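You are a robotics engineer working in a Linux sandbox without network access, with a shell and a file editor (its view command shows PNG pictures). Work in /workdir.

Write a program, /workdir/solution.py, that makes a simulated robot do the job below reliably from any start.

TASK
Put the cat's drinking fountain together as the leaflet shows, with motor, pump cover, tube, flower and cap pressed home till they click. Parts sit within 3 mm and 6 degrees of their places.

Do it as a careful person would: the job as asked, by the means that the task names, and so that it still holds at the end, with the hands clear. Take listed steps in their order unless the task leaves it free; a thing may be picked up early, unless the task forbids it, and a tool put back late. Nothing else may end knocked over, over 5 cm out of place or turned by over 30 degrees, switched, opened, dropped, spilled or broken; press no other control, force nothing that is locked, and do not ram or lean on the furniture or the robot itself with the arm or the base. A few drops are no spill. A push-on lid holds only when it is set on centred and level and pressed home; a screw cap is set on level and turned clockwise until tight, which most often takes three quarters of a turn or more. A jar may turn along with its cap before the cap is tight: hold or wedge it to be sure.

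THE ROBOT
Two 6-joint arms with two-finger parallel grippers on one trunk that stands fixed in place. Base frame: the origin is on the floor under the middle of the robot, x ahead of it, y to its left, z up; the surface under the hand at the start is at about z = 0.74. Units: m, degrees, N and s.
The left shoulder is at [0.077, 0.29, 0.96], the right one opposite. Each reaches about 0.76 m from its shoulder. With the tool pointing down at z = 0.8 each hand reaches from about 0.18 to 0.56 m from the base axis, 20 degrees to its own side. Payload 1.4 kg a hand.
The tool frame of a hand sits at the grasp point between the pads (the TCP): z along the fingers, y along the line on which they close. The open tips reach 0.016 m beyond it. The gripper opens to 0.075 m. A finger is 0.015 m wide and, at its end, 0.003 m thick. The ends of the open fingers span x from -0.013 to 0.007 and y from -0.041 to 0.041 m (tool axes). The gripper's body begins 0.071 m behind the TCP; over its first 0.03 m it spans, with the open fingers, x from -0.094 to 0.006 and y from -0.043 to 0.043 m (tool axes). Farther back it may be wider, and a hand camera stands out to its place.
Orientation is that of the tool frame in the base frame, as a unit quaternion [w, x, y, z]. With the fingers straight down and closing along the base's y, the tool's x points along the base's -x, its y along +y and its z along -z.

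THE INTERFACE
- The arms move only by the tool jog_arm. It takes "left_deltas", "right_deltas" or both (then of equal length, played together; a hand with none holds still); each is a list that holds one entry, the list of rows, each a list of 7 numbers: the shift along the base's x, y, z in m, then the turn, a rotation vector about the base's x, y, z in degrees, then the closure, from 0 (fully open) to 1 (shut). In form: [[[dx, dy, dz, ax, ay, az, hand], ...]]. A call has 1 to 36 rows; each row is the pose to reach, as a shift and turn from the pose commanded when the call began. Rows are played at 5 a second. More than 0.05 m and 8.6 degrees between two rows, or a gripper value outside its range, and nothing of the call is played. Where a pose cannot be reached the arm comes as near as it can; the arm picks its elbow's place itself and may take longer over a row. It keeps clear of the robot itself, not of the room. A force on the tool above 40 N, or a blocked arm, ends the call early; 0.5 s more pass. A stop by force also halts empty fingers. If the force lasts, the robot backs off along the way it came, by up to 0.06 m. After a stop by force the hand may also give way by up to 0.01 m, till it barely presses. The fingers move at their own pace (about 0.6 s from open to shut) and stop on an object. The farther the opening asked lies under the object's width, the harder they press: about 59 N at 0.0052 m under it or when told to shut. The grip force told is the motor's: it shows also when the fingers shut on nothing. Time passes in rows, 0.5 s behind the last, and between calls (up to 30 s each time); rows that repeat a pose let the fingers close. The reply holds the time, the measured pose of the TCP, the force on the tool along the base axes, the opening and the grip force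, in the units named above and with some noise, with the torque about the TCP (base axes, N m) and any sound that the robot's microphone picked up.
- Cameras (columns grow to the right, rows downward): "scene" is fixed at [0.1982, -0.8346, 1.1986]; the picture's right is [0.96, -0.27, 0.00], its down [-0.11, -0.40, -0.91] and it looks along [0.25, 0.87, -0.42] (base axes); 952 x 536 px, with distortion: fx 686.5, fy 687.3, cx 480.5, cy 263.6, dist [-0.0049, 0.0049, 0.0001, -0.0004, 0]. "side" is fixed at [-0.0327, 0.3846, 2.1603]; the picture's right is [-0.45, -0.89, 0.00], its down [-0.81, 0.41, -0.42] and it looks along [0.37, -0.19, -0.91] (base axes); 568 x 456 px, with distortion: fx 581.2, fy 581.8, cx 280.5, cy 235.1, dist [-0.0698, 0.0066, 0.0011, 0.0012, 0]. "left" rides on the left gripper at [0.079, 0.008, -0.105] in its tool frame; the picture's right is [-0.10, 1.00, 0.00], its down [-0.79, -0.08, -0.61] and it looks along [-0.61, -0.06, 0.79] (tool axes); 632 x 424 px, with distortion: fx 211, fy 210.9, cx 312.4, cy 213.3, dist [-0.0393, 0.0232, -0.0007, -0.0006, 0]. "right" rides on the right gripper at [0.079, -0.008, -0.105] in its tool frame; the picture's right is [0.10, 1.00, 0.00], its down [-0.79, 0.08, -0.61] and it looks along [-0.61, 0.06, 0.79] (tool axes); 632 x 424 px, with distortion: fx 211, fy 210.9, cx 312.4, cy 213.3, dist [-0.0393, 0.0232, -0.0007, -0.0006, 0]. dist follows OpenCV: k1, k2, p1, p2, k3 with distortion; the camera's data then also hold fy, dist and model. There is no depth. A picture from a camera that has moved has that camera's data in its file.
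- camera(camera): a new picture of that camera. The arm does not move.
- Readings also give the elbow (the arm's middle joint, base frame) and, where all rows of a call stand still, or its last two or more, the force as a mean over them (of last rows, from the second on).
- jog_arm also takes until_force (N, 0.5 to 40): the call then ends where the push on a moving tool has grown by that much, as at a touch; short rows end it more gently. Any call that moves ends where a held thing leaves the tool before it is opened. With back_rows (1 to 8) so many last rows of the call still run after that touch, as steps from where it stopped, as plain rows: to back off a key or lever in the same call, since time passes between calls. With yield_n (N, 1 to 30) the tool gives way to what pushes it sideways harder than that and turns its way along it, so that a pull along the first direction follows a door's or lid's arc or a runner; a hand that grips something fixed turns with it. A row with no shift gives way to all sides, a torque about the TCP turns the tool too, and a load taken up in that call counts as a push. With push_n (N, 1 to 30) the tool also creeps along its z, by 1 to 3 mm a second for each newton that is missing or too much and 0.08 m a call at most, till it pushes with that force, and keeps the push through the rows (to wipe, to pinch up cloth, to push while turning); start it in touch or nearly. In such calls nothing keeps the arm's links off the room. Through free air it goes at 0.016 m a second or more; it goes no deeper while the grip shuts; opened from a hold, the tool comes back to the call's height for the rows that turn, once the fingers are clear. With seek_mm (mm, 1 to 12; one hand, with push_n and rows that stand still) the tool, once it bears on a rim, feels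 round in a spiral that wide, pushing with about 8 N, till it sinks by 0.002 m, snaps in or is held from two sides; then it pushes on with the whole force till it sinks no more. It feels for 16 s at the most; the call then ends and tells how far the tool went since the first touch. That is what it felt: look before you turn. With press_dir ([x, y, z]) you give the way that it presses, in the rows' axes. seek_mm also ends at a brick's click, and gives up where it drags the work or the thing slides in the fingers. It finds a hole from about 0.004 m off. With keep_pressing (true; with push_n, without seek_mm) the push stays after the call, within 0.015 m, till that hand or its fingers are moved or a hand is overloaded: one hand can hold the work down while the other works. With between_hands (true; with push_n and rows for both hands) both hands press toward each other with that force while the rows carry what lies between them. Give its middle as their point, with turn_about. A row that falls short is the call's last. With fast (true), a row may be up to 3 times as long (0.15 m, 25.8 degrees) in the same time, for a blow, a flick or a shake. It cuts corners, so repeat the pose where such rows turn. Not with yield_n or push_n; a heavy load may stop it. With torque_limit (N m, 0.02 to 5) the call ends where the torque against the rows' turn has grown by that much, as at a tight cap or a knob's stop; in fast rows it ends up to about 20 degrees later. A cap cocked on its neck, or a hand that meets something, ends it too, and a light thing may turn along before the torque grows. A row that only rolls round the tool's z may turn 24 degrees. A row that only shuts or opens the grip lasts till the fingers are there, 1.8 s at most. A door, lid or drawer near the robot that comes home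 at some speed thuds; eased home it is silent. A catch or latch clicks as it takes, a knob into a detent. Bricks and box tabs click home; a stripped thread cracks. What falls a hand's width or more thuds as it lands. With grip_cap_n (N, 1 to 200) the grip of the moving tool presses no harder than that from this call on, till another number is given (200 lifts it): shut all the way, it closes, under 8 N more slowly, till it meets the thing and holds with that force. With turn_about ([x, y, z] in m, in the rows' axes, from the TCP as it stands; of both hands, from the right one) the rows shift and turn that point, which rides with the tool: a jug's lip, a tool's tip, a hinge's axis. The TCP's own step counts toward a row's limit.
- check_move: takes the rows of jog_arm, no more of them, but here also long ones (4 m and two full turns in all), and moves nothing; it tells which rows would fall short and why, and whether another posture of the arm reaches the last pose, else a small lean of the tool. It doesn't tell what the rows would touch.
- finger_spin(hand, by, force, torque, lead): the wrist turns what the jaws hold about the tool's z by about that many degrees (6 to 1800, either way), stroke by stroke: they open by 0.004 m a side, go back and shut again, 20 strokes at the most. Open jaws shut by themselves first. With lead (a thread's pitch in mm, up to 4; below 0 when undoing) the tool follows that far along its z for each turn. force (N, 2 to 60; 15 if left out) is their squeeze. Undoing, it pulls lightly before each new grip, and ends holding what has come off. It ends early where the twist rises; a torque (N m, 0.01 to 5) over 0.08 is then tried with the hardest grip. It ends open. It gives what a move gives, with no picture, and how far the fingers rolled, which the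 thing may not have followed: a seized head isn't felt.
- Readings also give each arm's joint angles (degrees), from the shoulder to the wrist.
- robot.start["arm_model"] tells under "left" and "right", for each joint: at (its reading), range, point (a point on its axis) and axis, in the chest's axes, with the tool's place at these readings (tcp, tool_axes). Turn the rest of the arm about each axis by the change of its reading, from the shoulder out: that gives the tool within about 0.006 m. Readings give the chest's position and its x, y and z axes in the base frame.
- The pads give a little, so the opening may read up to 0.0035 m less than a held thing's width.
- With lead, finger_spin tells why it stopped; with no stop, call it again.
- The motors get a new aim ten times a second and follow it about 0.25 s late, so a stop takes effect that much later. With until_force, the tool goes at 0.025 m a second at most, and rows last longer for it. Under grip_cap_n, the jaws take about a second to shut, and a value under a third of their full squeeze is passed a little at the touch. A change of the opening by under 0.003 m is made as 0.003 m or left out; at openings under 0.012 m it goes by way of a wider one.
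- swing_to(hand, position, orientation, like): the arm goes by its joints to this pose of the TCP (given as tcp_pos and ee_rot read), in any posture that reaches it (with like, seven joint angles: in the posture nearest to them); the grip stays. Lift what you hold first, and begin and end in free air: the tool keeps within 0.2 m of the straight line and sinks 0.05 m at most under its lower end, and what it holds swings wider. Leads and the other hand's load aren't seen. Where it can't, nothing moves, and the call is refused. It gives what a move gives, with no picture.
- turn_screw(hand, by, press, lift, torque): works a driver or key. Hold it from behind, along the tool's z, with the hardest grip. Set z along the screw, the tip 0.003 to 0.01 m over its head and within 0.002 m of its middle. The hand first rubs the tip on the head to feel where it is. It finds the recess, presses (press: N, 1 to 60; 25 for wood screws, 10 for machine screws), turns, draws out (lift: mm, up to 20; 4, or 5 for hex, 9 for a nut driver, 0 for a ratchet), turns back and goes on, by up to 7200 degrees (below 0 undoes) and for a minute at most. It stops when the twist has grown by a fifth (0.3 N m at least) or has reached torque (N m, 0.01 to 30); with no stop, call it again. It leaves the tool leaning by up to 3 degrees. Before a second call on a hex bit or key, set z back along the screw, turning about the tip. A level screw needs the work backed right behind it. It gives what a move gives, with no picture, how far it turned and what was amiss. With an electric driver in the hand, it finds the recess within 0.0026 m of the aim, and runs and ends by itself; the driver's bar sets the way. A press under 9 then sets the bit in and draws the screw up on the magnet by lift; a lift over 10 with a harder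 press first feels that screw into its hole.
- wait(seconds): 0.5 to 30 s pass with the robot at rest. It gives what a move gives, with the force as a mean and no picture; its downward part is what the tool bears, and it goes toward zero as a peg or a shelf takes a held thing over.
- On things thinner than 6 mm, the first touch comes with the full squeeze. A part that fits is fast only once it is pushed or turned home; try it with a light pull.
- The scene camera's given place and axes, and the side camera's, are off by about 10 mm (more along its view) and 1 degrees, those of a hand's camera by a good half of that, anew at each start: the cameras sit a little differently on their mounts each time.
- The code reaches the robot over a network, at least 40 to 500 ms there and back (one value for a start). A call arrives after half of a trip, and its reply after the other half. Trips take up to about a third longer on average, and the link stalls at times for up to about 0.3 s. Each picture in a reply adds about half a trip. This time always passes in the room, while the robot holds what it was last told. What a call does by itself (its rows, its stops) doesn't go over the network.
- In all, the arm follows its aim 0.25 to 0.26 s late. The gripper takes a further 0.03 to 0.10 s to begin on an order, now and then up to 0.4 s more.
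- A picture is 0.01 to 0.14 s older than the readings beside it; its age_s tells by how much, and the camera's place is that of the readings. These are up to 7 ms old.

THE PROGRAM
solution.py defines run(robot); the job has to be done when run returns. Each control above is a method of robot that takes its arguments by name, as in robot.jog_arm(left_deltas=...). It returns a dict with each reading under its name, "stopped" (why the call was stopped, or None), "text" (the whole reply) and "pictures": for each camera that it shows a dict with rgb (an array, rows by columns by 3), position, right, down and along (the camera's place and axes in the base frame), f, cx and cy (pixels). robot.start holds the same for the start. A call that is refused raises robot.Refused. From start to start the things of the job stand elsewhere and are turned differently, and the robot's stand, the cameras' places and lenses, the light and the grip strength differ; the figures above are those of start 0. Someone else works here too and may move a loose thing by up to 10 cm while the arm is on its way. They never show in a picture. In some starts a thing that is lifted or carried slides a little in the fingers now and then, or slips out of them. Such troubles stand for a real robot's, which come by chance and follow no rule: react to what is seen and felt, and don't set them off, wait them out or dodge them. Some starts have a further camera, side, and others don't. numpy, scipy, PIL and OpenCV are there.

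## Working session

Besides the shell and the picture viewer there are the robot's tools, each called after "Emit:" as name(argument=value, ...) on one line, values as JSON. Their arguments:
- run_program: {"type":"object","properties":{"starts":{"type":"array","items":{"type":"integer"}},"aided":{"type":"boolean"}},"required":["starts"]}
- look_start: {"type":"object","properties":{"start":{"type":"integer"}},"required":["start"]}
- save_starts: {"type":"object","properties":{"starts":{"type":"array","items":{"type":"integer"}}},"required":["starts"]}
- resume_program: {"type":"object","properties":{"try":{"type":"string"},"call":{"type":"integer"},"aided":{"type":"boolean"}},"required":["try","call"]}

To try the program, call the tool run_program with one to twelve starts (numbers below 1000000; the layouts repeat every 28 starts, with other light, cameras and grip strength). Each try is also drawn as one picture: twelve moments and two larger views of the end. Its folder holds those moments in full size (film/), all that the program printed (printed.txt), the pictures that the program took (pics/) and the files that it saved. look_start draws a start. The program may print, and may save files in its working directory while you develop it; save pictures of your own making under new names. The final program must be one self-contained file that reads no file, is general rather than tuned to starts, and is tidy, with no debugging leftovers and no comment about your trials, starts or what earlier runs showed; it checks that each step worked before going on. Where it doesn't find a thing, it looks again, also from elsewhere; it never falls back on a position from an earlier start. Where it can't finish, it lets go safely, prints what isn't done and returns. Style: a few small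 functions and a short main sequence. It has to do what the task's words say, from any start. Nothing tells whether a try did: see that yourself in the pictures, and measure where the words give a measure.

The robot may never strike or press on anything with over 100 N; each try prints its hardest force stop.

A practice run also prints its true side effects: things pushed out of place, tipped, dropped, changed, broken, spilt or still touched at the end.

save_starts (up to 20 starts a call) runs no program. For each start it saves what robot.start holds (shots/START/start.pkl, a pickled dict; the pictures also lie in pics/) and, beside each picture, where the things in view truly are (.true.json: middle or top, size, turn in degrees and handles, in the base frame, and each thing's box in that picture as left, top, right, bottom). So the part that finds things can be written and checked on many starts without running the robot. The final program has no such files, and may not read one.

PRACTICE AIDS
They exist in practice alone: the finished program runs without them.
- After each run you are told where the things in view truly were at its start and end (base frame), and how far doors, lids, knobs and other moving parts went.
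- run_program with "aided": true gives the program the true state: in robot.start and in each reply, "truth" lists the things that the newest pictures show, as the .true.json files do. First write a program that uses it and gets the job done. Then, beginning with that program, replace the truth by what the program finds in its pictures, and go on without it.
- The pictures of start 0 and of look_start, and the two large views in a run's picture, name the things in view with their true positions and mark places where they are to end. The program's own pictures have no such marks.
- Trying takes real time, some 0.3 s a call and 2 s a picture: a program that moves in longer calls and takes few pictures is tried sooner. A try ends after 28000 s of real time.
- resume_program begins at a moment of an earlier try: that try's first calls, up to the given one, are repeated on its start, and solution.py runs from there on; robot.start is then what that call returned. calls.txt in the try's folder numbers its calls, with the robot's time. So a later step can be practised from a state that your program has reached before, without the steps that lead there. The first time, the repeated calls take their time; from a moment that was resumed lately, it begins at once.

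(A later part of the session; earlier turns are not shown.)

Emit:
run_program(starts=[74,75,76,78,79,80,81,82], aided=true)

```text
start 74: the program ran to its end; ended at 1429 s after 807 calls; force stops 0; side effects: none; picture: runs/029_start74/film.png
truly, at the start (base frame, m): fountain basin middle [0.527, -0.088, 0.775], turned -91.0 degrees; pump rotor middle [0.376, 0.074, 0.754], turned 111.0 degrees; pump sleeve middle [0.446, 0.054, 0.756], turned -117.0 degrees; level float middle [0.395, -0.239, 0.749], turned 9.0 degrees; mineral cartridge middle [0.452, -0.255, 0.761], turned -177.0 degrees; filter holder middle [0.547, 0.258, 0.753], turned -81.0 degrees; carbon filter middle [0.438, -0.546, 0.748], turned 163.0 degrees; carbon filter middle [0.385, -0.041, 0.748], turned 100.0 degrees; carbon filter middle [0.56, -0.303, 0.748], turned -74.0 degrees; carbon filter middle [0.573, -0.23, 0.748], turned -156.0 degrees; drinking dish middle [0.635, -0.455, 0.757], turned -158.0 degrees; pump motor middle [0.371, -0.147, 0.755], turned -35.0 degrees; pump cover middle [0.4, 0.333, 0.757], turned -148.0 degrees; riser tube middle [0.365, 0.178, 0.752], turned 99.0 degrees; flower spout middle [0.373, -0.367, 0.753], turned 82.0 degrees; bubbler cap middle [0.408, -0.445, 0.748], turned 143.0 degrees
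truly, at the end (base frame, m): fountain basin middle [0.419, -0.071, 0.775], turned -93.0 degrees; pump rotor middle [0.418, -0.071, 0.775], turned 87.0 degrees; pump sleeve middle [0.419, -0.072, 0.771], turned -88.0 degrees; level float middle [0.421, -0.022, 0.757], turned -10.0 degrees; mineral cartridge middle [0.416, -0.12, 0.769], turned -90.0 degrees; filter holder middle [0.419, -0.073, 0.813], turned -93.0 degrees; carbon filter middle [0.46, -0.036, 0.811], turned -125.0 degrees; carbon filter middle [0.455, -0.114, 0.811], turned 144.0 degrees; carbon filter middle [0.383, -0.032, 0.811], turned -123.0 degrees; carbon filter middle [0.379, -0.109, 0.811], turned -129.0 degrees; drinking dish middle [0.42, -0.072, 0.83], turned -93.0 degrees; pump motor middle [0.419, -0.071, 0.763], turned -10.0 degrees; pump cover middle [0.419, -0.071, 0.789], turned 149.0 degrees; riser tube middle [0.419, -0.071, 0.832], turned 44.0 degrees; flower spout middle [0.419, -0.071, 0.871], turned 117.0 degrees; bubbler cap middle [0.419, -0.071, 0.884], turned -132.0 degrees
Trying again: the sleeve is not where it was
Trying again: the right arm was stopped
The fountain is put together.
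calls 807 real 1460 cpu 74

start 75: the program ran to its end; ended at 1131 s after 712 calls; force stops 0; side effects: none; picture: runs/029_start75/film.png
truly, at the start (base frame, m): fountain basin middle [0.445, 0.089, 0.775], turned -4.0 degrees; pump rotor middle [0.371, 0.234, 0.754], turned -170.0 degrees; pump sleeve middle [0.438, 0.402, 0.756], turned -19.0 degrees; level float middle [0.424, -0.116, 0.749], turned 100.0 degrees; mineral cartridge middle [0.414, -0.032, 0.761], turned -8.0 degrees; filter holder middle [0.582, 0.445, 0.753], turned -80.0 degrees; carbon filter middle [0.287, 0.078, 0.748], turned 94.0 degrees; carbon filter middle [0.554, -0.127, 0.748], turned -6.0 degrees; carbon filter middle [0.534, -0.041, 0.748], turned 85.0 degrees; carbon filter middle [0.31, -0.049, 0.748], turned 37.0 degrees; drinking dish middle [0.618, -0.317, 0.757], turned 148.0 degrees; pump motor middle [0.434, 0.244, 0.755], turned -6.0 degrees; pump cover middle [0.529, 0.218, 0.757], turned 18.0 degrees; riser tube middle [0.382, 0.503, 0.752], turned -115.0 degrees; flower spout middle [0.417, -0.323, 0.753], turned 77.0 degrees; bubbler cap middle [0.361, -0.201, 0.748], turned 173.0 degrees
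truly, at the end (base frame, m): fountain basin middle [0.445, 0.089, 0.775], turned -4.0 degrees; pump rotor middle [0.446, 0.09, 0.775], turned 160.0 degrees; pump sleeve middle [0.446, 0.09, 0.771], turned -84.0 degrees; level float middle [0.396, 0.092, 0.757], turned 141.0 degrees; mineral cartridge middle [0.496, 0.085, 0.769], turned 47.0 degrees; filter holder middle [0.446, 0.089, 0.813], turned 176.0 degrees; carbon filter middle [0.487, 0.124, 0.811], turned 94.0 degrees; carbon filter middle [0.405, 0.053, 0.811], turned 20.0 degrees; carbon filter middle [0.411, 0.13, 0.811], turned 96.0 degrees; carbon filter middle [0.481, 0.048, 0.811], turned 45.0 degrees; drinking dish middle [0.447, 0.089, 0.83], turned 176.0 degrees; pump motor middle [0.445, 0.089, 0.763], turned -25.0 degrees; pump cover middle [0.445, 0.089, 0.789], turned -16.0 degrees; riser tube middle [0.445, 0.089, 0.832], turned 40.0 degrees; flower spout middle [0.445, 0.089, 0.871], turned 116.0 degrees; bubbler cap middle [0.445, 0.089, 0.884], turned -160.0 degrees
The fountain is put together.
calls 712 real 1228 cpu 63

start 76: the program ran to its end; ended at 1636 s after 1012 calls; force stops 0; side effects: none; picture: runs/029_start76/film.png
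truly, at the start (base frame, m): fountain basin middle [0.587, 0.066, 0.775], turned -89.0 degrees; pump rotor middle [0.444, 0.065, 0.754], turned -159.0 degrees; pump sleeve middle [0.499, 0.256, 0.756], turned -78.0 degrees; level float middle [0.418, 0.21, 0.749], turned 157.0 degrees; mineral cartridge middle [0.407, -0.006, 0.761], turned 160.0 degrees; filter holder middle [0.648, 0.501, 0.753], turned 153.0 degrees; carbon filter middle [0.445, 0.134, 0.748], turned -113.0 degrees; carbon filter middle [0.536, -0.105, 0.748], turned -122.0 degrees; carbon filter middle [0.463, -0.059, 0.748], turned -83.0 degrees; carbon filter middle [0.413, 0.294, 0.748], turned 0.0 degrees; drinking dish middle [0.668, -0.259, 0.757], turned -19.0 degrees; pump motor middle [0.424, 0.381, 0.755], turned 115.0 degrees; pump cover middle [0.471, 0.46, 0.757], turned 121.0 degrees; riser tube middle [0.481, 0.592, 0.752], turned 111.0 degrees; flower spout middle [0.439, -0.209, 0.753], turned 137.0 degrees; bubbler cap middle [0.521, -0.218, 0.748], turned 10.0 degrees
truly, at the end (base frame, m): fountain basin middle [0.47, 0.039, 0.775], turned -83.0 degrees; pump rotor middle [0.47, 0.039, 0.775], turned -159.0 degrees; pump sleeve middle [0.47, 0.039, 0.771], turned -142.0 degrees; level float middle [0.464, 0.088, 0.757], turned 88.0 degrees; mineral cartridge middle [0.477, -0.011, 0.769], turned 137.0 degrees; filter holder middle [0.47, 0.039, 0.813], turned 97.0 degrees; carbon filter middle [0.504, 0.081, 0.811], turned -136.0 degrees; carbon filter middle [0.438, -0.003, 0.811], turned -85.0 degrees; carbon filter middle [0.513, 0.006, 0.811], turned -61.0 degrees; carbon filter middle [0.428, 0.073, 0.811], turned -37.0 degrees; drinking dish middle [0.47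, 0.038, 0.83], turned 7.0 degrees; pump motor middle [0.47, 0.039, 0.763], turned 77.0 degrees; riser tube middle [0.47, 0.039, 0.832], turned -106.0 degrees; flower spout middle [0.47, 0.039, 0.871], turned 160.0 degrees; bubbler cap middle [0.47, 0.039, 0.884], turned 48.0 degrees
The fountain is put together.
calls 1012 real 1735 cpu 78

start 78: the program ran to its end; ended at 1468 s after 876 calls; force stops 0; side effects: none; picture: runs/029_start78/film.png
truly, at the start (base frame, m): fountain basin middle [0.527, 0.023, 0.775], turned -94.0 degrees; pump rotor middle [0.628, 0.146, 0.754], turned -92.0 degrees; pump sleeve middle [0.495, 0.201, 0.756], turned -62.0 degrees; level float middle [0.376, 0.003, 0.749], turned 84.0 degrees; mineral cartridge middle [0.589, -0.1, 0.761], turned -177.0 degrees; filter holder middle [0.479, 0.493, 0.753], turned 88.0 degrees; carbon filter middle [0.38, -0.106, 0.748], turned -84.0 degrees; carbon filter middle [0.517, -0.397, 0.748], turned -43.0 degrees; carbon filter middle [0.703, -0.235, 0.748], turned -140.0 degrees; carbon filter middle [0.591, 0.214, 0.748], turned -80.0 degrees; drinking dish middle [0.545, -0.24, 0.757], turned -90.0 degrees; pump motor middle [0.449, -0.111, 0.755], turned -34.0 degrees; pump cover middle [0.427, 0.33, 0.757], turned 40.0 degrees; riser tube middle [0.404, 0.176, 0.752], turned 76.0 degrees; flower spout middle [0.411, -0.219, 0.753], turned -30.0 degrees; bubbler cap middle [0.428, -0.303, 0.748], turned 171.0 degrees
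truly, at the end (base frame, m): fountain basin middle [0.484, 0.019, 0.775], turned -89.0 degrees; pump rotor middle [0.484, 0.02, 0.775], turned -105.0 degrees; pump sleeve middle [0.483, 0.019, 0.771], turned -128.0 degrees; level float middle [0.483, 0.069, 0.757], turned 172.0 degrees; mineral cartridge middle [0.486, -0.03, 0.769], turned -167.0 degrees; filter holder middle [0.484, 0.02, 0.813], turned 2.0 degrees; carbon filter middle [0.444, 0.057, 0.811], turned -98.0 degrees; carbon filter middle [0.522, -0.017, 0.811], turned 15.0 degrees; carbon filter middle [0.52, 0.059, 0.811], turned -93.0 degrees; carbon filter middle [0.447, -0.019, 0.811], turned -122.0 degrees; drinking dish middle [0.485, 0.02, 0.83], turned -88.0 degrees; pump motor middle [0.484, 0.019, 0.763], turned -76.0 degrees; pump cover middle [0.484, 0.019, 0.789], turned 11.0 degrees; riser tube middle [0.484, 0.019, 0.832], turned -116.0 degrees; flower spout middle [0.484, 0.019, 0.871], turned -14.0 degrees; bubbler cap middle [0.484, 0.019, 0.884], turned -158.0 degrees
Trying again: something has been moved
Trying again: the right arm was stopped
The fountain is put together.
calls 876 real 1554 cpu 86

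start 79: the program ran to its end; ended at 1710 s after 906 calls; force stops 0; side effects: none; picture: runs/029_start79/film.png
truly, at the start (base frame, m): fountain basin middle [0.538, -0.067, 0.775], turned -172.0 degrees; pump rotor middle [0.405, -0.192, 0.754], turned 163.0 degrees; pump sleeve middle [0.513, 0.104, 0.756], turned 180.0 degrees; level float middle [0.373, 0.098, 0.749], turned -65.0 degrees; mineral cartridge middle [0.686, -0.301, 0.761], turned -37.0 degrees; filter holder middle [0.636, 0.325, 0.753], turned -128.0 degrees; carbon filter middle [0.459, -0.274, 0.748], turned -158.0 degrees; carbon filter middle [0.593, -0.271, 0.748], turned 43.0 degrees; carbon filter middle [0.597, -0.203, 0.748], turned -93.0 degrees; carbon filter middle [0.62, 0.078, 0.748], turned -82.0 degrees; drinking dish middle [0.481, -0.422, 0.757], turned -3.0 degrees; pump motor middle [0.464, 0.289, 0.755], turned -113.0 degrees; pump cover middle [0.42, 0.176, 0.757], turned 30.0 degrees; riser tube middle [0.44, 0.375, 0.752], turned -5.0 degrees; flower spout middle [0.39, -0.038, 0.753], turned -88.0 degrees; bubbler cap middle [0.466, -0.189, 0.748], turned -163.0 degrees
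truly, at the end (base frame, m): 
Trying again: the left arm was stopped
Trying again: the right arm was stopped
Trying again: the fingers did not close on the flower
Trying again: the fingers did not close on the flower
Trying again: the fingers did not close on the flower
Trying again: the right hand met something
Trying again: the fingers did not close on the flower
Trying again: the right hand met something
Trying again: the right hand met something
Trying again: the right hand met something
Trying again: the right hand met something
Trying again: the fingers did not close on the flower
Trying again: the right hand met something
Trying again: the fingers did not close on the flower
Trying again: the right hand met something
Not fitted: flower, cap
calls 906 real 1578 cpu 83

start 80: the program ran to its end; ended at 1475 s after 934 calls; force stops 0; side effects: none; picture: runs/029_start80/film.png
truly, at the start (base frame, m): fountain basin middle [0.567, -0.062, 0.775], turned -96.0 degrees; pump rotor middle [0.411, 0.393, 0.754], turned 155.0 degrees; pump sleeve middle [0.55, 0.082, 0.756], turned 115.0 degrees; level float middle [0.43, -0.263, 0.749], turned -113.0 degrees; mineral cartridge middle [0.456, -0.191, 0.761], turned 17.0 degrees; filter holder middle [0.716, 0.299, 0.753], turned -71.0 degrees; carbon filter middle [0.492, -0.353, 0.748], turned -106.0 degrees; carbon filter middle [0.636, -0.24, 0.748], turned -59.0 degrees; carbon filter middle [0.474, -0.433, 0.748], turned -154.0 degrees; carbon filter middle [0.648, 0.079, 0.748], turned 7.0 degrees; drinking dish middle [0.665, -0.449, 0.757], turned -30.0 degrees; pump motor middle [0.555, 0.213, 0.755], turned -52.0 degrees; pump cover middle [0.474, 0.372, 0.757],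 turned 27.0 degrees; riser tube middle [0.453, 0.088, 0.752], turned 118.0 degrees; flower spout middle [0.413, -0.056, 0.753], turned -150.0 degrees; bubbler cap middle [0.44, -0.501, 0.748], turned 46.0 degrees
truly, at the end (base frame, m): fountain basin middle [0.494, 0.012, 0.775], turned -99.0 degrees; pump rotor middle [0.495, 0.013, 0.775], turned 95.0 degrees; pump sleeve middle [0.494, 0.013, 0.771], turned 74.0 degrees; level float middle [0.503, 0.062, 0.757], turned -138.0 degrees; mineral cartridge middle [0.487, -0.036, 0.769], turned 87.0 degrees; filter holder middle [0.495, 0.012, 0.813], turned -99.0 degrees; carbon filter middle [0.463, 0.056, 0.811], turned -70.0 degrees; carbon filter middle [0.451, -0.019, 0.811], turned -35.0 degrees; carbon filter middle [0.526, -0.031, 0.811], turned -103.0 degrees; carbon filter middle [0.539, 0.043, 0.811], turned 14.0 degrees; drinking dish middle [0.495, 0.013, 0.83], turned -9.0 degrees; pump motor middle [0.494, 0.012, 0.763], turned -90.0 degrees; pump cover middle [0.494, 0.012, 0.789], turned -42.0 degrees; riser tube middle [0.494, 0.012, 0.832], turned 6.0 degrees; flower spout middle [0.494, 0.012, 0.871], turned -142.0 degrees; bubbler cap middle [0.494, 0.012, 0.884], turned 114.0 degrees
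Trying again: something has been moved
The fountain is put together.
calls 934 real 1527 cpu 83

start 81: the program ran to its end; ended at 1438 s after 808 calls; force stops 0; side effects: none; picture: runs/029_start81/film.png
truly, at the start (base frame, m): fountain basin middle [0.558, -0.045, 0.775], turned -86.0 degrees; pump rotor middle [0.396, 0.385, 0.754], turned -48.0 degrees; pump sleeve middle [0.503, 0.092, 0.756], turned -91.0 degrees; level float middle [0.422, -0.179, 0.749], turned 135.0 degrees; mineral cartridge middle [0.398, -0.124, 0.761], turned 150.0 degrees; filter holder middle [0.59, 0.316, 0.753], turned 115.0 degrees; carbon filter middle [0.338, 0.014, 0.748], turned -116.0 degrees; carbon filter middle [0.56, -0.229, 0.748], turned -128.0 degrees; carbon filter middle [0.539, 0.164, 0.748], turned 1.0 degrees; carbon filter middle [0.585, 0.099, 0.748], turned 93.0 degrees; drinking dish middle [0.579, -0.449, 0.757], turned 86.0 degrees; pump motor middle [0.415, 0.071, 0.755], turned 58.0 degrees; pump cover middle [0.373, 0.234, 0.757], turned 96.0 degrees; riser tube middle [0.402, 0.152, 0.752], turned -6.0 degrees; flower spout middle [0.434, -0.338, 0.753], turned 79.0 degrees; bubbler cap middle [0.466, -0.249, 0.748], turned -18.0 degrees
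truly, at the end (base frame, m): fountain basin middle [0.468, -0.051, 0.775], turned -89.0 degrees; pump rotor middle [0.468, -0.051, 0.775], turned -104.0 degrees; pump sleeve middle [0.468, -0.051, 0.771], turned -102.0 degrees; level float middle [0.468, -0.002, 0.757], turned -164.0 degrees; filter holder middle [0.47, -0.051, 0.813], turned 91.0 degrees; carbon filter middle [0.508, -0.089, 0.811], turned -115.0 degrees; carbon filter middle [0.432, -0.09, 0.811], turned -98.0 degrees; carbon filter middle [0.432, -0.014, 0.811], turned -29.0 degrees; carbon filter middle [0.508, -0.013, 0.811], turned 63.0 degrees; drinking dish middle [0.469, -0.05, 0.83], turned 91.0 degrees; pump motor middle [0.468, -0.051, 0.763], turned 43.0 degrees; pump cover middle [0.468, -0.051, 0.789], turned 67.0 degrees; riser tube middle [0.468, -0.051, 0.832], turned 132.0 degrees; flower spout middle [0.468, -0.051, 0.871], turned 121.0 degrees; bubbler cap middle [0.468, -0.051, 0.884], turned 10.0 degrees
The fountain is put together.
calls 808 real 1526 cpu 71

start 82: the program ran to its end; ended at 2457 s after 1565 calls; force stops 0; side effects: none; picture: runs/029_start82/film.png
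truly, at the start (base frame, m): fountain basin middle [0.638, 0.009, 0.775], turned 79.0 degrees; pump rotor middle [0.485, 0.11, 0.754], turned -90.0 degrees; pump sleeve middle [0.471, 0.04, 0.756], turned 125.0 degrees; level float middle [0.493, -0.07, 0.749], turned -88.0 degrees; mineral cartridge middle [0.49, -0.405, 0.761], turned 138.0 degrees; filter holder middle [0.65, 0.37, 0.753], turned 35.0 degrees; carbon filter middle [0.481, -0.144, 0.748], turned 77.0 degrees; carbon filter middle [0.647, -0.48, 0.748], turned 31.0 degrees; carbon filter middle [0.628, -0.128, 0.748], turned 14.0 degrees; carbon filter middle [0.696, 0.181, 0.748], turned -104.0 degrees; drinking dish middle [0.627, -0.266, 0.757], turned -85.0 degrees; pump motor middle [0.443, 0.236, 0.755], turned 43.0 degrees; pump cover middle [0.547, 0.212, 0.757], turned -35.0 degrees; riser tube middle [0.555, 0.146, 0.752], turned 14.0 degrees; flower spout middle [0.481, -0.266, 0.753], turned -86.0 degrees; bubbler cap middle [0.55, -0.423, 0.748], turned 138.0 degrees
truly, at the end (base frame, m): fountain basin middle [0.523, 0.056, 0.775], turned 82.0 degrees; pump rotor middle [0.524, 0.056, 0.775], turned -81.0 degrees; pump sleeve middle [0.524, 0.055, 0.771], turned 99.0 degrees; level float middle [0.517, 0.006, 0.757], turned -36.0 degrees; filter holder middle [0.524, 0.054, 0.813], turned -8.0 degrees; carbon filter middle [0.566, 0.087, 0.811], turned 25.0 degrees; carbon filter middle [0.482, 0.023, 0.811], turned 84.0 degrees; carbon filter middle [0.556, 0.012, 0.811], turned 37.0 degrees; carbon filter middle [0.491, 0.097, 0.81], turned -140.0 degrees; drinking dish middle [0.524, 0.055, 0.83], turned -8.0 degrees; pump motor middle [0.523, 0.056, 0.763], turned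 6.0 degrees; pump cover middle [0.523, 0.056, 0.789], turned -58.0 degrees; riser tube middle [0.523, 0.056, 0.832], turned 84.0 degrees; flower spout middle [0.523, 0.056, 0.871], turned -52.0 degrees; bubbler cap middle [0.523, 0.056, 0.884], turned -170.0 degrees
Trying again: the cartridge does not go into its seat
Trying again: the filter is not where it was
The fountain is put together.
calls 1565 real 2552 cpu 96
```

```bash
cd /workdir/runs; grep "heard\|seated\|ASTRAY\|TROUBLE\|LOSE" 029_start79/trace.txt | cut -c1-170
```

```text
#107    jog l press [443.2 -50.4 774.1] lag [ -5.4   4.6 -13.7] F 18.5 w 38.7 relerr [ 1.8 -0.5  3.9] foot 4.7/8 tilt 0.8/0 heard: snap
#112  seated motor off [-0.  -0.1 -0.3] ([0.748, 0.778], 0, -155.0) -177.0 check 113/0.81 0.3 [-0.3 -0.3 -0.3 -1.   0.9 -0. ] due 0
#152  seated rotor off [-0.  -1.  -0.2] ([0.76, 0.789], 0, -177.0) -177.0 check 70/0.99 0.4 [-0.4  0.   0.1  0.4 -0.5 -0. ] due 0
#198    jog l press [443.7 -51.1 793.1] lag [ -3.5   3.8 -10.8] F 14.8 w 38.9 relerr [1.4 0.9 3.3] foot 29.0/32 tilt 0.3/0 heard: snap
#204  seated pump cover off [ 0.   0.1 -0.2] ([0.772, 0.806], 0, 3.0) -177.0 check 118/0.86 0.6 [ 0.2  0.6 -0.1 -0.1 -0.3  0. ] due 0
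#256  seated sleeve off [-0.   1.  -0.1] ([0.755, 0.787], 0, 153.0) -176.0 check 141/0.89 0.9 [ 0.4  0.7  0.3 -0.7 -0.2 -0. ] due 0
#347  seated tube off [0.7 0.2 1.8] ([0.795, 0.872], 0, -42.0) -176.0 check 166/0.91 0.8 [-0.1  0.2  1.4  0.  -0.8 -0. ] due 1
#362    jog r press [438.9 -49.9 811.5] lag [ 0.8 -0.  -8.6] F 14.8 w 22.5  heard: snap
#368  seated tube off [-0.3  0.1 -0.2] ([0.794, 0.87], 0, -42.0) -176.0 check 144/0.93 0.6 [-0.5 -0.1  0.4 -0.1 -0.5  0. ] due 0
#436  seated cartridge off [ 1.9 -0.2 -0.2] ([0.748, 0.79], 0, -32.0) -176.0 check 37/0.95 0.5 [ 0.3  0.3  0.4  0.1 -0.2 -0. ] due 0
#468  seated float off [ 0.1  0.5 -0.2] ([0.748, 0.766], 0, -91.0) -176.0 check 33/0.85 0.5 [-0.4  0.3  0.1  0.5 -1.  -0. ] due 0
#480 TROUBLE Trouble the left arm was stopped
#481 LOSE filter holder [535.  322.9 864.7] true off [  19.    -2.9 -111.7]
#532  seated filter holder off [ 1.  -0.1  0.5] ([0.799, 0.826], 0, -176.0) -176.0 check 1083/0.90 0.0 [ 0.  -0.1 -0.1 -0.1 -0.1 -0. ] due 0
#565  seated filter off [ 0.4 -0.5  0.4] ([0.802, 0.819], 0, -59.0) -176.0 check 119/0.93 0.3 [-0.3 -0.   0.1  0.3 -0.2 -0. ] due 0
#600  seated filter off [ 0.4 -1.3  0.3] ([0.802, 0.819], 0, 91.0) -176.0 check 113/0.85 0.7 [ 0.2 -0.7  0.   0.7  0.3  0. ] due 0
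#630  seated filter off [0.6 0.3 0.3] ([0.802, 0.819], 0, -109.0) -176.0 check 114/0.89 0.6 [-0.2  0.6  0.  -0.  -0.1  0. ] due 0
#667  seated filter off [ 0.4 -1.4  0.5] ([0.802, 0.819], 0, -108.0) -176.0 check 113/0.78 0.2 [ 0.6 -0.7 -0.4  0.2  0.2  0. ] due 0
#733  seated dish off [ 0.9 -2.4 -0.4] ([0.813, 0.848], 0, 4.0) -176.0 check 470/0.80 0.0 [-0.1 -0.1 -0.  -0.2  0.4 -0. ] due 0
#746 TROUBLE Trouble the right arm was stopped
#747 LOSE flower [ 441.3 -516.3  808.4] true off [ 28.7  21.3 -53.4]
#771 TROUBLE Trouble the fingers did not close on the flower
#780 TROUBLE Trouble the fingers did not close on the flower
#789 TROUBLE Trouble the fingers did not close on the flower
#802 TROUBLE Blocked the right hand met something
#817 TROUBLE Trouble the fingers did not close on the flower
#825 TROUBLE Blocked the right hand met something
#839 TROUBLE Blocked the right hand met something
#849 TROUBLE Blocked the right hand met something
#858 TROUBLE Blocked the right hand met something
#872 TROUBLE Trouble the fingers did not close on the flower
#886 TROUBLE Blocked the right hand met something
#895 TROUBLE Trouble the fingers did not close on the flower
#905 TROUBLE Blocked the right hand met something
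```

View /workdir/runs/029_start79/film.png

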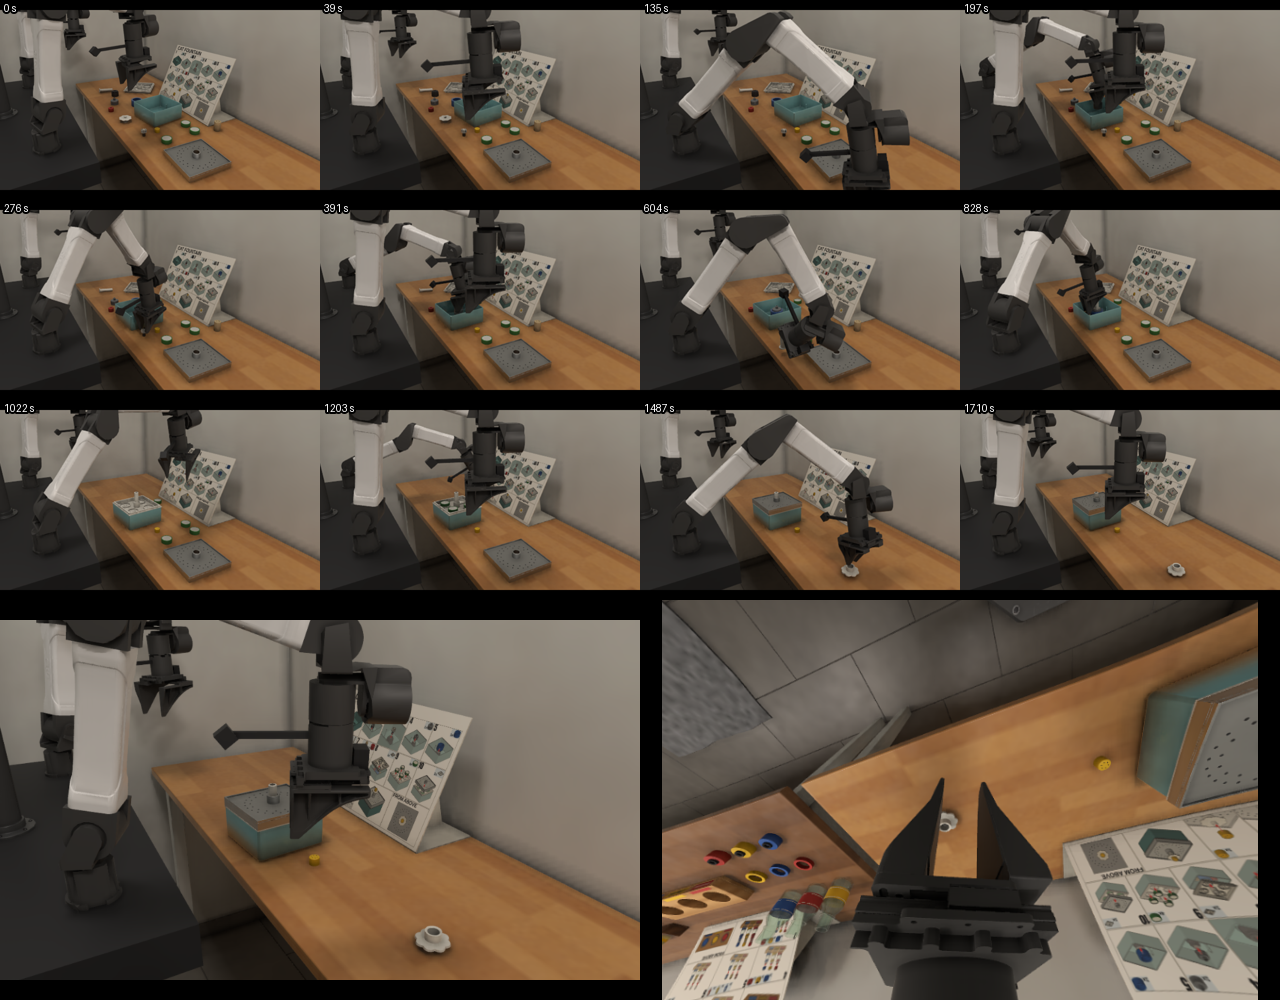

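```bash
cd /workdir; cat src/a_geometry.py src/b_parts.py
```

```text
"""Put the cat's drinking fountain together, step by step as its leaflet shows.

The hand cameras find each part by colour and outline. The arms' readings are some millimetres
off, so every grasp and every insertion is aimed from pictures that show the part together with
the fingers or with its seat. Lengths are in millimetres and poses are 4 x 4 matrices.
"""
import re
from collections import namedtuple
from contextlib import suppress
from dataclasses import dataclass
from functools import cache
from itertools import product

import cv2
import numpy as np
from numpy.linalg import inv, norm
from scipy import ndimage
from scipy.optimize import least_squares
from scipy.spatial.distance import cdist
from scipy.spatial.transform import Rotation

TABLE = 740.0


class Trouble(Exception):
    """A step did not work."""


class Blocked(Trouble):
    """A hand has met something on its way."""


class Moved(Trouble):
    """A thing is elsewhere than was planned for."""


# ---------------------------------------------------------------- poses

def shift(x=0.0, y=0.0, z=0.0):
    pose = np.eye(4)
    pose[:3, 3] = x, y, z
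    return pose


def turn(axis, degrees):
    """The turn about an axis ('x', 'y' or 'z'), or one for each of many angles."""
    angle = np.radians(degrees)
    i, j = {'x': (1, 2), 'y': (2, 0), 'z': (0, 1)}[axis]
    pose = np.tile(np.eye(4), np.shape(angle) + (1, 1))
    pose[..., i, i] = pose[..., j, j] = np.cos(angle)
    pose[..., j, i], pose[..., i, j] = np.sin(angle), -np.sin(angle)
    return pose


def twist(step):
    """The pose that is shifted by step[:3] and turned by step[3:] (a rotation vector, degrees)."""
    pose = shift(*step[:3])
    pose[:3, :3] = Rotation.from_rotvec(step[3:], degrees=True).as_matrix()
    return pose


def step_between(start, end):
    """The shift and the turn (a rotation vector, degrees) that lead from one pose to another."""
    rotation = Rotation.from_matrix(end[:3, :3] @ start[:3, :3].T)
    return np.r_[end[:3, 3] - start[:3, 3], rotation.as_rotvec(degrees=True)]


def shifted(poses, by):
    poses = np.array(poses)
    poses[..., :3, 3] += by
    return poses


def raised(poses, by):
    return shifted(poses, [0, 0, by])


def stepped(pose, step):
    """The pose after a shift and a turn about its own origin, both in the base frame."""
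    result = shifted(pose, step[:3])
    result[:3, :3] = twist(step)[:3, :3] @ pose[:3, :3]
    return result


def apply(pose, points):
    return points @ np.swapaxes(pose[..., :3, :3], -1, -2) + (pose[:3, 3] if pose.ndim == 2 else pose[..., None, :3, 3])


def unit(vectors):
    return vectors / (norm(vectors, axis=-1, keepdims=True) + 1e-12)


def angle_of(y, x):
    return np.degrees(np.arctan2(y, x))


def pointing(heading, lean):
    """The tool's orientation: fingers down, leaning forward along a heading, closing level."""
    return turn('z', heading) @ turn('y', 180.0 - np.asarray(lean))


# ---------------------------------------------------------------- the parts

# How a picture changes from inside an edge to outside it (brightness and two hues), on a rim's near and far side.
EITHER, DARKER, LIGHTER, WARMER = (0, 0, 0), (-1, 0, 0), (1, 0, 0), (-.2, 1, 1)
FOOT, TOP, RIDGE, HOLLOW = (EITHER, EITHER), (DARKER, EITHER), (DARKER, DARKER), (LIGHTER, LIGHTER)
# A solid is a ring or a square frame; a rim is an edge that shows in pictures, or a ring of so many dots.
Solid = namedtuple('Solid', 'colour inner outer low high x y square', defaults=(0, 0, False))
Rim = namedtuple('Rim', 'radius height sides x y shape dots', defaults=(0, 0, 'round', 0))


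@dataclass(frozen=True, eq=False)
class Kind:
    name: str
    solids: list
    rims: list
    width: float = 0        # across the place where it is gripped
    grip: float = 0         # how far over its foot the fingertips stay
    mouth: float = 0        # height of its foot over the table when it meets its seat
    home: float = 0         # the same when it is home
    proud: float = 4.5      # how far over that it may seem to be once it has gone in
    drop: float = 0         # how far over that it is let go, where the fingers have no room
    seats: tuple = ((0, 0),)
    faces: tuple = ()       # if it clicks home: the heights at which fingertips can press on it, with their opening
    turns: tuple = (0,)     # turns about the upright that colour alone does not tell apart

    @property
    def radius(self):
        return max(solid.outer for solid in self.solids)

    @property
    def height(self):
        return max(solid.high for solid in self.solids)

    @property
    def square(self):
        return self.solids[0].square

    @property
    def clicks(self):
        return bool(self.faces)


CORNERS = ((38, 38), (-38, 38), (-38, -38), (38, -38))
BASIN = Kind(
    'basin',
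    [Solid('teal', 75.8, 79.5, 0, 69.5, square=True), Solid('teal', 0, 79.5, 0, 8, square=True),
     Solid('teal', 20.6, 24.5, 7, 14.3), Solid('teal', 14.9, 17.9, 7, 16.3, 50), Solid('teal', 0, 2.9, 7, 48, -50)],
    [Rim(79.5, 1.9, FOOT, shape='square'), Rim(77.42, 68.51, (LIGHTER, WARMER), shape='bead'),
     Rim(21.42, 12.76, HOLLOW), Rim(24.4, 14.62, RIDGE), Rim(24.43, 7.99, HOLLOW), Rim(19.96, 8.51, RIDGE),
     Rim(14.7, 16.7, HOLLOW, 50), Rim(17.91, 16.66, RIDGE, 50), Rim(17.21, 7.44, HOLLOW, 50), Rim(14.55, 8.11, RIDGE, 50),
     Rim(2.38, 49.41, RIDGE, -50)],
    width=4, grip=50, turns=(0, 90, 180, 270))
MOTOR = Kind(
    'motor', [Solid('black', 6.9, 19.78, 0, 24), Solid('black', 6.9, 16.5, 23, 30)],
    [Rim(19.53, .38, HOLLOW), Rim(19.83, 23.53, (EITHER, LIGHTER)), Rim(16.4, 28.96, (DARKER, LIGHTER)), Rim(6.83, 29.16, HOLLOW)],
    width=40, grip=12, mouth=14.5, home=8, faces=((29.5, 20),))
ROTOR = Kind(
    'rotor', [Solid('pale', 0, 11.34, 16.5, 29), Solid('black', 0, 6.04, 0, 17)],
    [Rim(6.02, .23, HOLLOW), Rim(11.48, 18.04, RIDGE), Rim(11.5, 28.74, RIDGE, shape='blades')],
    width=23, grip=20, mouth=38, home=20.5, turns=(0, 15, 30))
COVER = Kind(
    'pump cover', [Solid('grey', 0, 19.87, 0, 22), Solid('grey', 3.2, 5.85, 21, 34)],
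    [Rim(19.88, -.06, FOOT), Rim(19.8, 21.37, TOP), Rim(5.88, 22.05, HOLLOW), Rim(5.85, 32.96, TOP), Rim(3.15, 34.11, HOLLOW)],
    width=40, grip=8, mouth=49.5, home=32, faces=((22, 22),))
SLEEVE = Kind(
    'sleeve', [Solid('blue', 20.6, 27.92, 0, 32)],
    [Rim(28.01, .31, FOOT), Rim(27.82, 31.69, TOP), Rim(20.59, 31.92, HOLLOW)],
    width=56, grip=17, mouth=54, home=14.8)
TUBE = Kind(
    'tube', [Solid('pale', 6.3, 9.01, 2, 76), Solid('white', 6.3, 14, 0, 3)],
    [Rim(13.93, .7, RIDGE), Rim(14.07, 2.87, RIDGE), Rim(8.88, 75.14, TOP), Rim(6.06, 76.16, HOLLOW), Rim(7.2, 0, FOOT)],
    width=18, grip=50, mouth=66, home=54, faces=((3, 22.5), (76, 10)))
CARTRIDGE = Kind(
    'cartridge', [Solid('beige', 0, 13.95, 0, 42)],
    [Rim(13.94, 1.09, FOOT), Rim(13.67, 41.09, TOP)],
    width=28, grip=32, mouth=16.3, home=8, proud=5.5, seats=((50, 0),))
FLOAT = Kind(
    'float', [Solid('red', 3.6, 12.77, 0, 18)],
    [Rim(12.77, .02, FOOT), Rim(12.78, 17.52, TOP), Rim(3.5, 17.83, HOLLOW)],
    width=26, grip=8, mouth=48, home=8, drop=25, seats=((-50, 0),))
HOLDER = Kind(
    'filter holder',
    [Solid('pale', 70.5, 75.4, 0, 18, square=True), Solid('white', 75, 80, 10.5, 13, square=True),
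     Solid('white', 0, 75, 0, 3, square=True), Solid('white', 10, 14, 2, 26.6)]
    + [Solid('white', 21.6, 24.5, 2, 7, x, y) for x, y in CORNERS],
    [Rim(80.21, 13.2, FOOT, shape='square'), Rim(75.54, 18.34, RIDGE, shape='square'), Rim(70.6, 18.35, HOLLOW, shape='square'),
     Rim(9.9, 26.56, HOLLOW), Rim(13.93, 26.19, TOP), Rim(13.67, 2.47, HOLLOW)]
    + [rim._replace(x=x, y=y) for x, y in CORNERS
       for rim in (Rim(21.61, 7.43, HOLLOW), Rim(24.64, 7.37, RIDGE), Rim(14.99, 2.64, HOLLOW, dots=8))],
    width=28, grip=10, mouth=130, home=59)
FILTER = Kind(
    'filter', [Solid('white', 0, 17.8, 0, 16.7), Solid('green', 17.8, 20.6, 0, 16.6)],
    [Rim(20.55, .73, FOOT), Rim(20.52, 16.56, TOP), Rim(17.8, 16.46, RIDGE)],
    width=42, grip=7, mouth=66.5, home=62, seats=CORNERS)
DISH = Kind(
    'dish',
    [Solid('grey', 78, 80, 0, 21, square=True), Solid('grey', 0, 80, 0, 17.7, square=True),
     Solid('grey', 10, 13.97, 17, 35)],
    [Rim(79.86, 20.43, FOOT, shape='square'), Rim(79.84, .01, FOOT, shape='square'), Rim(10.02, 35.22, HOLLOW), Rim(13.94, 34.58, TOP),
     Rim(50.14, 17.35, HOLLOW, dots=16), Rim(62.17, 17.33, HOLLOW, dots=24)],
    width=28, grip=21, mouth=116, home=72.7, proud=1.7)
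FLOWER = Kind(
    'flower', [Solid('white', 0, 26.5, 15, 18.6), Solid('white', 0, 13.24, 0, 16), Solid('white', 0, 5.35, 18, 26.7)],
    [Rim(27.98, 18.29, FOOT, shape='petals'), Rim(5.51, 26.4, TOP), Rim(5.42, 18.85, HOLLOW)],
    width=11, grip=20, mouth=130, home=117.6, proud=6.3, faces=((18.6, 17),), turns=(0, 15, 30))
CAP = Kind(
    'cap', [Solid('yellow', 0, 10.75, 0, 15.5)],
    [Rim(10.71, .19, FOOT), Rim(10.68, 15.37, TOP)],
    width=22, grip=4.5, mouth=144, home=136, faces=((15.5, 4),))
STEPS = [MOTOR, ROTOR, COVER, SLEEVE, TUBE, CARTRIDGE, FLOAT, HOLDER] + [FILTER] * 4 + [DISH, FLOWER, CAP]


@dataclass(eq=False)
class Thing:
    kind: Kind
    pose: np.ndarray        # of the middle of its foot, z along its axis
    failed: tuple = ()      # the arms and the tool's orientations with which it could not be taken
    misses: int = 0         # how many pictures in a row should have shown it and did not

    @property
    def middle(self):
        return apply(self.pose, np.array([0, 0, self.kind.height / 2]))

    @property
    def lying(self):
        return abs(self.pose[2, 2]) < .6

    def edges(self, eye):
        """Its edges, in its own frame, for an eye there: points, directions along and outward, sides."""
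        pieces = ([rim_points(rim, eye) for rim in self.kind.rims]
                  + [flank_points(solid, eye) for solid in self.kind.solids])
        points, along, outward, sides = map(np.concatenate, zip(*pieces))
        return points, along, outward, sides * (self.pose[2, 2] > .6)


def spread(solid, flat):
    """How far points (x, y) lie from a solid's axis, in its own sense: round or square."""
    x, y = flat[..., 0] - solid.x, flat[..., 1] - solid.y
    return np.maximum(abs(x), abs(y)) if solid.square else np.hypot(x, y)


def outside(solid, points):
    """How far points (in the thing's frame) lie outside a solid, taken without its hole."""
    return np.maximum(spread(solid, points) - solid.outer, abs(points[..., 2] - (solid.low + solid.high) / 2)
                      - (solid.high - solid.low) / 2)


def resting(kind, lying=False):
    """The pose of a part that rests on the table with its middle over the origin."""
    if not lying:
        return shift(z=TABLE)
    corners = np.array([(side * solid.outer, 0, z - kind.height / 2) for solid in kind.solids
                        for z in (solid.low, solid.high) for side in (-1, 1)])
    tips = turn('y', np.arange(65, 116))
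    depths = apply(tips, corners)[..., 2].min(1)
    return shift(z=TABLE - depths.max()) @ tips[depths.argmax()] @ shift(z=-kind.height / 2)


def hits(solid, points, eye, slack):
    """Which lines of sight from the points to the eye pass through the solid, shrunk by slack."""
    way = eye - points
    way = np.where(abs(way) < 1e-6, 1e-6, way)
    reach = solid.outer - slack
    a = ([solid.x - reach, solid.y - reach, solid.low + slack] - points) / way
    b = ([solid.x + reach, solid.y + reach, solid.high - slack] - points) / way
    first, last = np.maximum(np.minimum(a, b).max(1), 0), np.minimum(np.maximum(a, b).min(1), 1)
    nearest = (([solid.x, solid.y] - points[:, :2]) * way[:, :2]).sum(1) / (way[:, :2] ** 2).sum(1)
    at_first, at_last, at_nearest = (spread(solid, points + way * t[:, None])
                                     for t in (first, last, np.clip(nearest, first, last)))
    inside_hole = np.maximum(at_first, at_last) < solid.inner + slack if solid.inner else False
    return (last > first) & (solid.square | (at_nearest < reach)) & ~np.asarray(inside_hole)


def rim_points(rim, eye):
    """Points along a rim with their outward directions."""
    radius, spacing = rim.radius, 2.5
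    if rim.shape in ('square', 'bead'):
        along = np.arange(10 - radius, radius - 9, spacing)
        outward, sides = np.tile([1.0, 0, 0], (len(along), 1)), 4
        points = np.c_[np.full(len(along), radius), along, 0 * along]
    elif rim.shape == 'petals':
        arc = np.radians(np.arange(-40, 41, 16))
        outward, sides = np.c_[np.cos(arc), np.sin(arc), 0 * arc], 8
        points = 10 * outward + [radius - 10, 0, 0]
    elif rim.shape == 'blades':
        along, face = np.tile([5.5, 7, 8.5, 10], 2), np.repeat([1.0, -1], 4)
        outward, sides = np.c_[0 * face, face, 0 * face], 8
        points = np.c_[along, .7 * face, 0 * face]
    elif rim.dots:
        arc = np.radians(np.arange(0, 360 * (norm(eye) < (400 if rim.dots > 8 else 260)), 60))
        outward, sides = np.c_[np.cos(arc), np.sin(arc), 0 * arc], rim.dots
        points = (2 if rim.dots > 8 else 1.4) * outward + [radius, 0, 0]
    else:
        outward, sides = np.array([[1.0, 0, 0]]), max(12, int(2 * np.pi * radius / spacing))
        points = radius * outward
    turns = turn('z', np.arange(sides) * 360 / sides)
    points = apply(turns, points).reshape(-1, 3) + [rim.x, rim.y, rim.height]
    outward = apply(turns, outward).reshape(-1, 3)
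    along = np.cross([0, 0, 1], outward)
    if rim.shape == 'bead':
        upward = unit(np.cross(along, eye - points))
        points = points + 1.8 * upward * np.sign(upward[:, 2:])
    near = (outward * (eye - points)).sum(1, keepdims=True) > 0
    return points, along, outward, np.where(near, *rim.sides)


def flank_points(solid, eye):
    """Points along the two lines where a round solid's wall turns away from the eye."""
    toward = eye[:2] - [solid.x, solid.y]
    heights = np.arange(solid.low + 2.5, solid.high - 1, 1.8)
    if solid.square or norm(toward) < 1.2 * solid.outer or len(heights) < 4:
        heights = heights[:0]
    spread_by = np.arccos(min(1, solid.outer / (norm(toward) + 1e-9)))
    arc = np.repeat(np.arctan2(toward[1], toward[0]) + np.array([spread_by, -spread_by]), len(heights))
    outward = np.c_[np.cos(arc), np.sin(arc), 0 * arc]
    points = solid.outer * outward + np.c_[solid.x + 0 * arc, solid.y + 0 * arc, np.tile(heights, 2)]
    return points, 0 * points + [0, 0, 1], outward, 0 * points


def hidden(points, eye, things, owner=None):
    """Which points the things hide from the eye."""
    behind = np.zeros(len(points), bool)
    rays = unit(points - eye)
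    for thing in things:
        near = norm(np.cross(rays, thing.middle - eye), axis=1) < 1.5 * thing.kind.radius + thing.kind.height / 2
        if near.any():
            frame = inv(thing.pose)
            for solid in thing.kind.solids:
                behind[near] |= hits(solid, apply(frame, points[near]), apply(frame, eye), .6 if thing is owner else -.5)
    return behind
```

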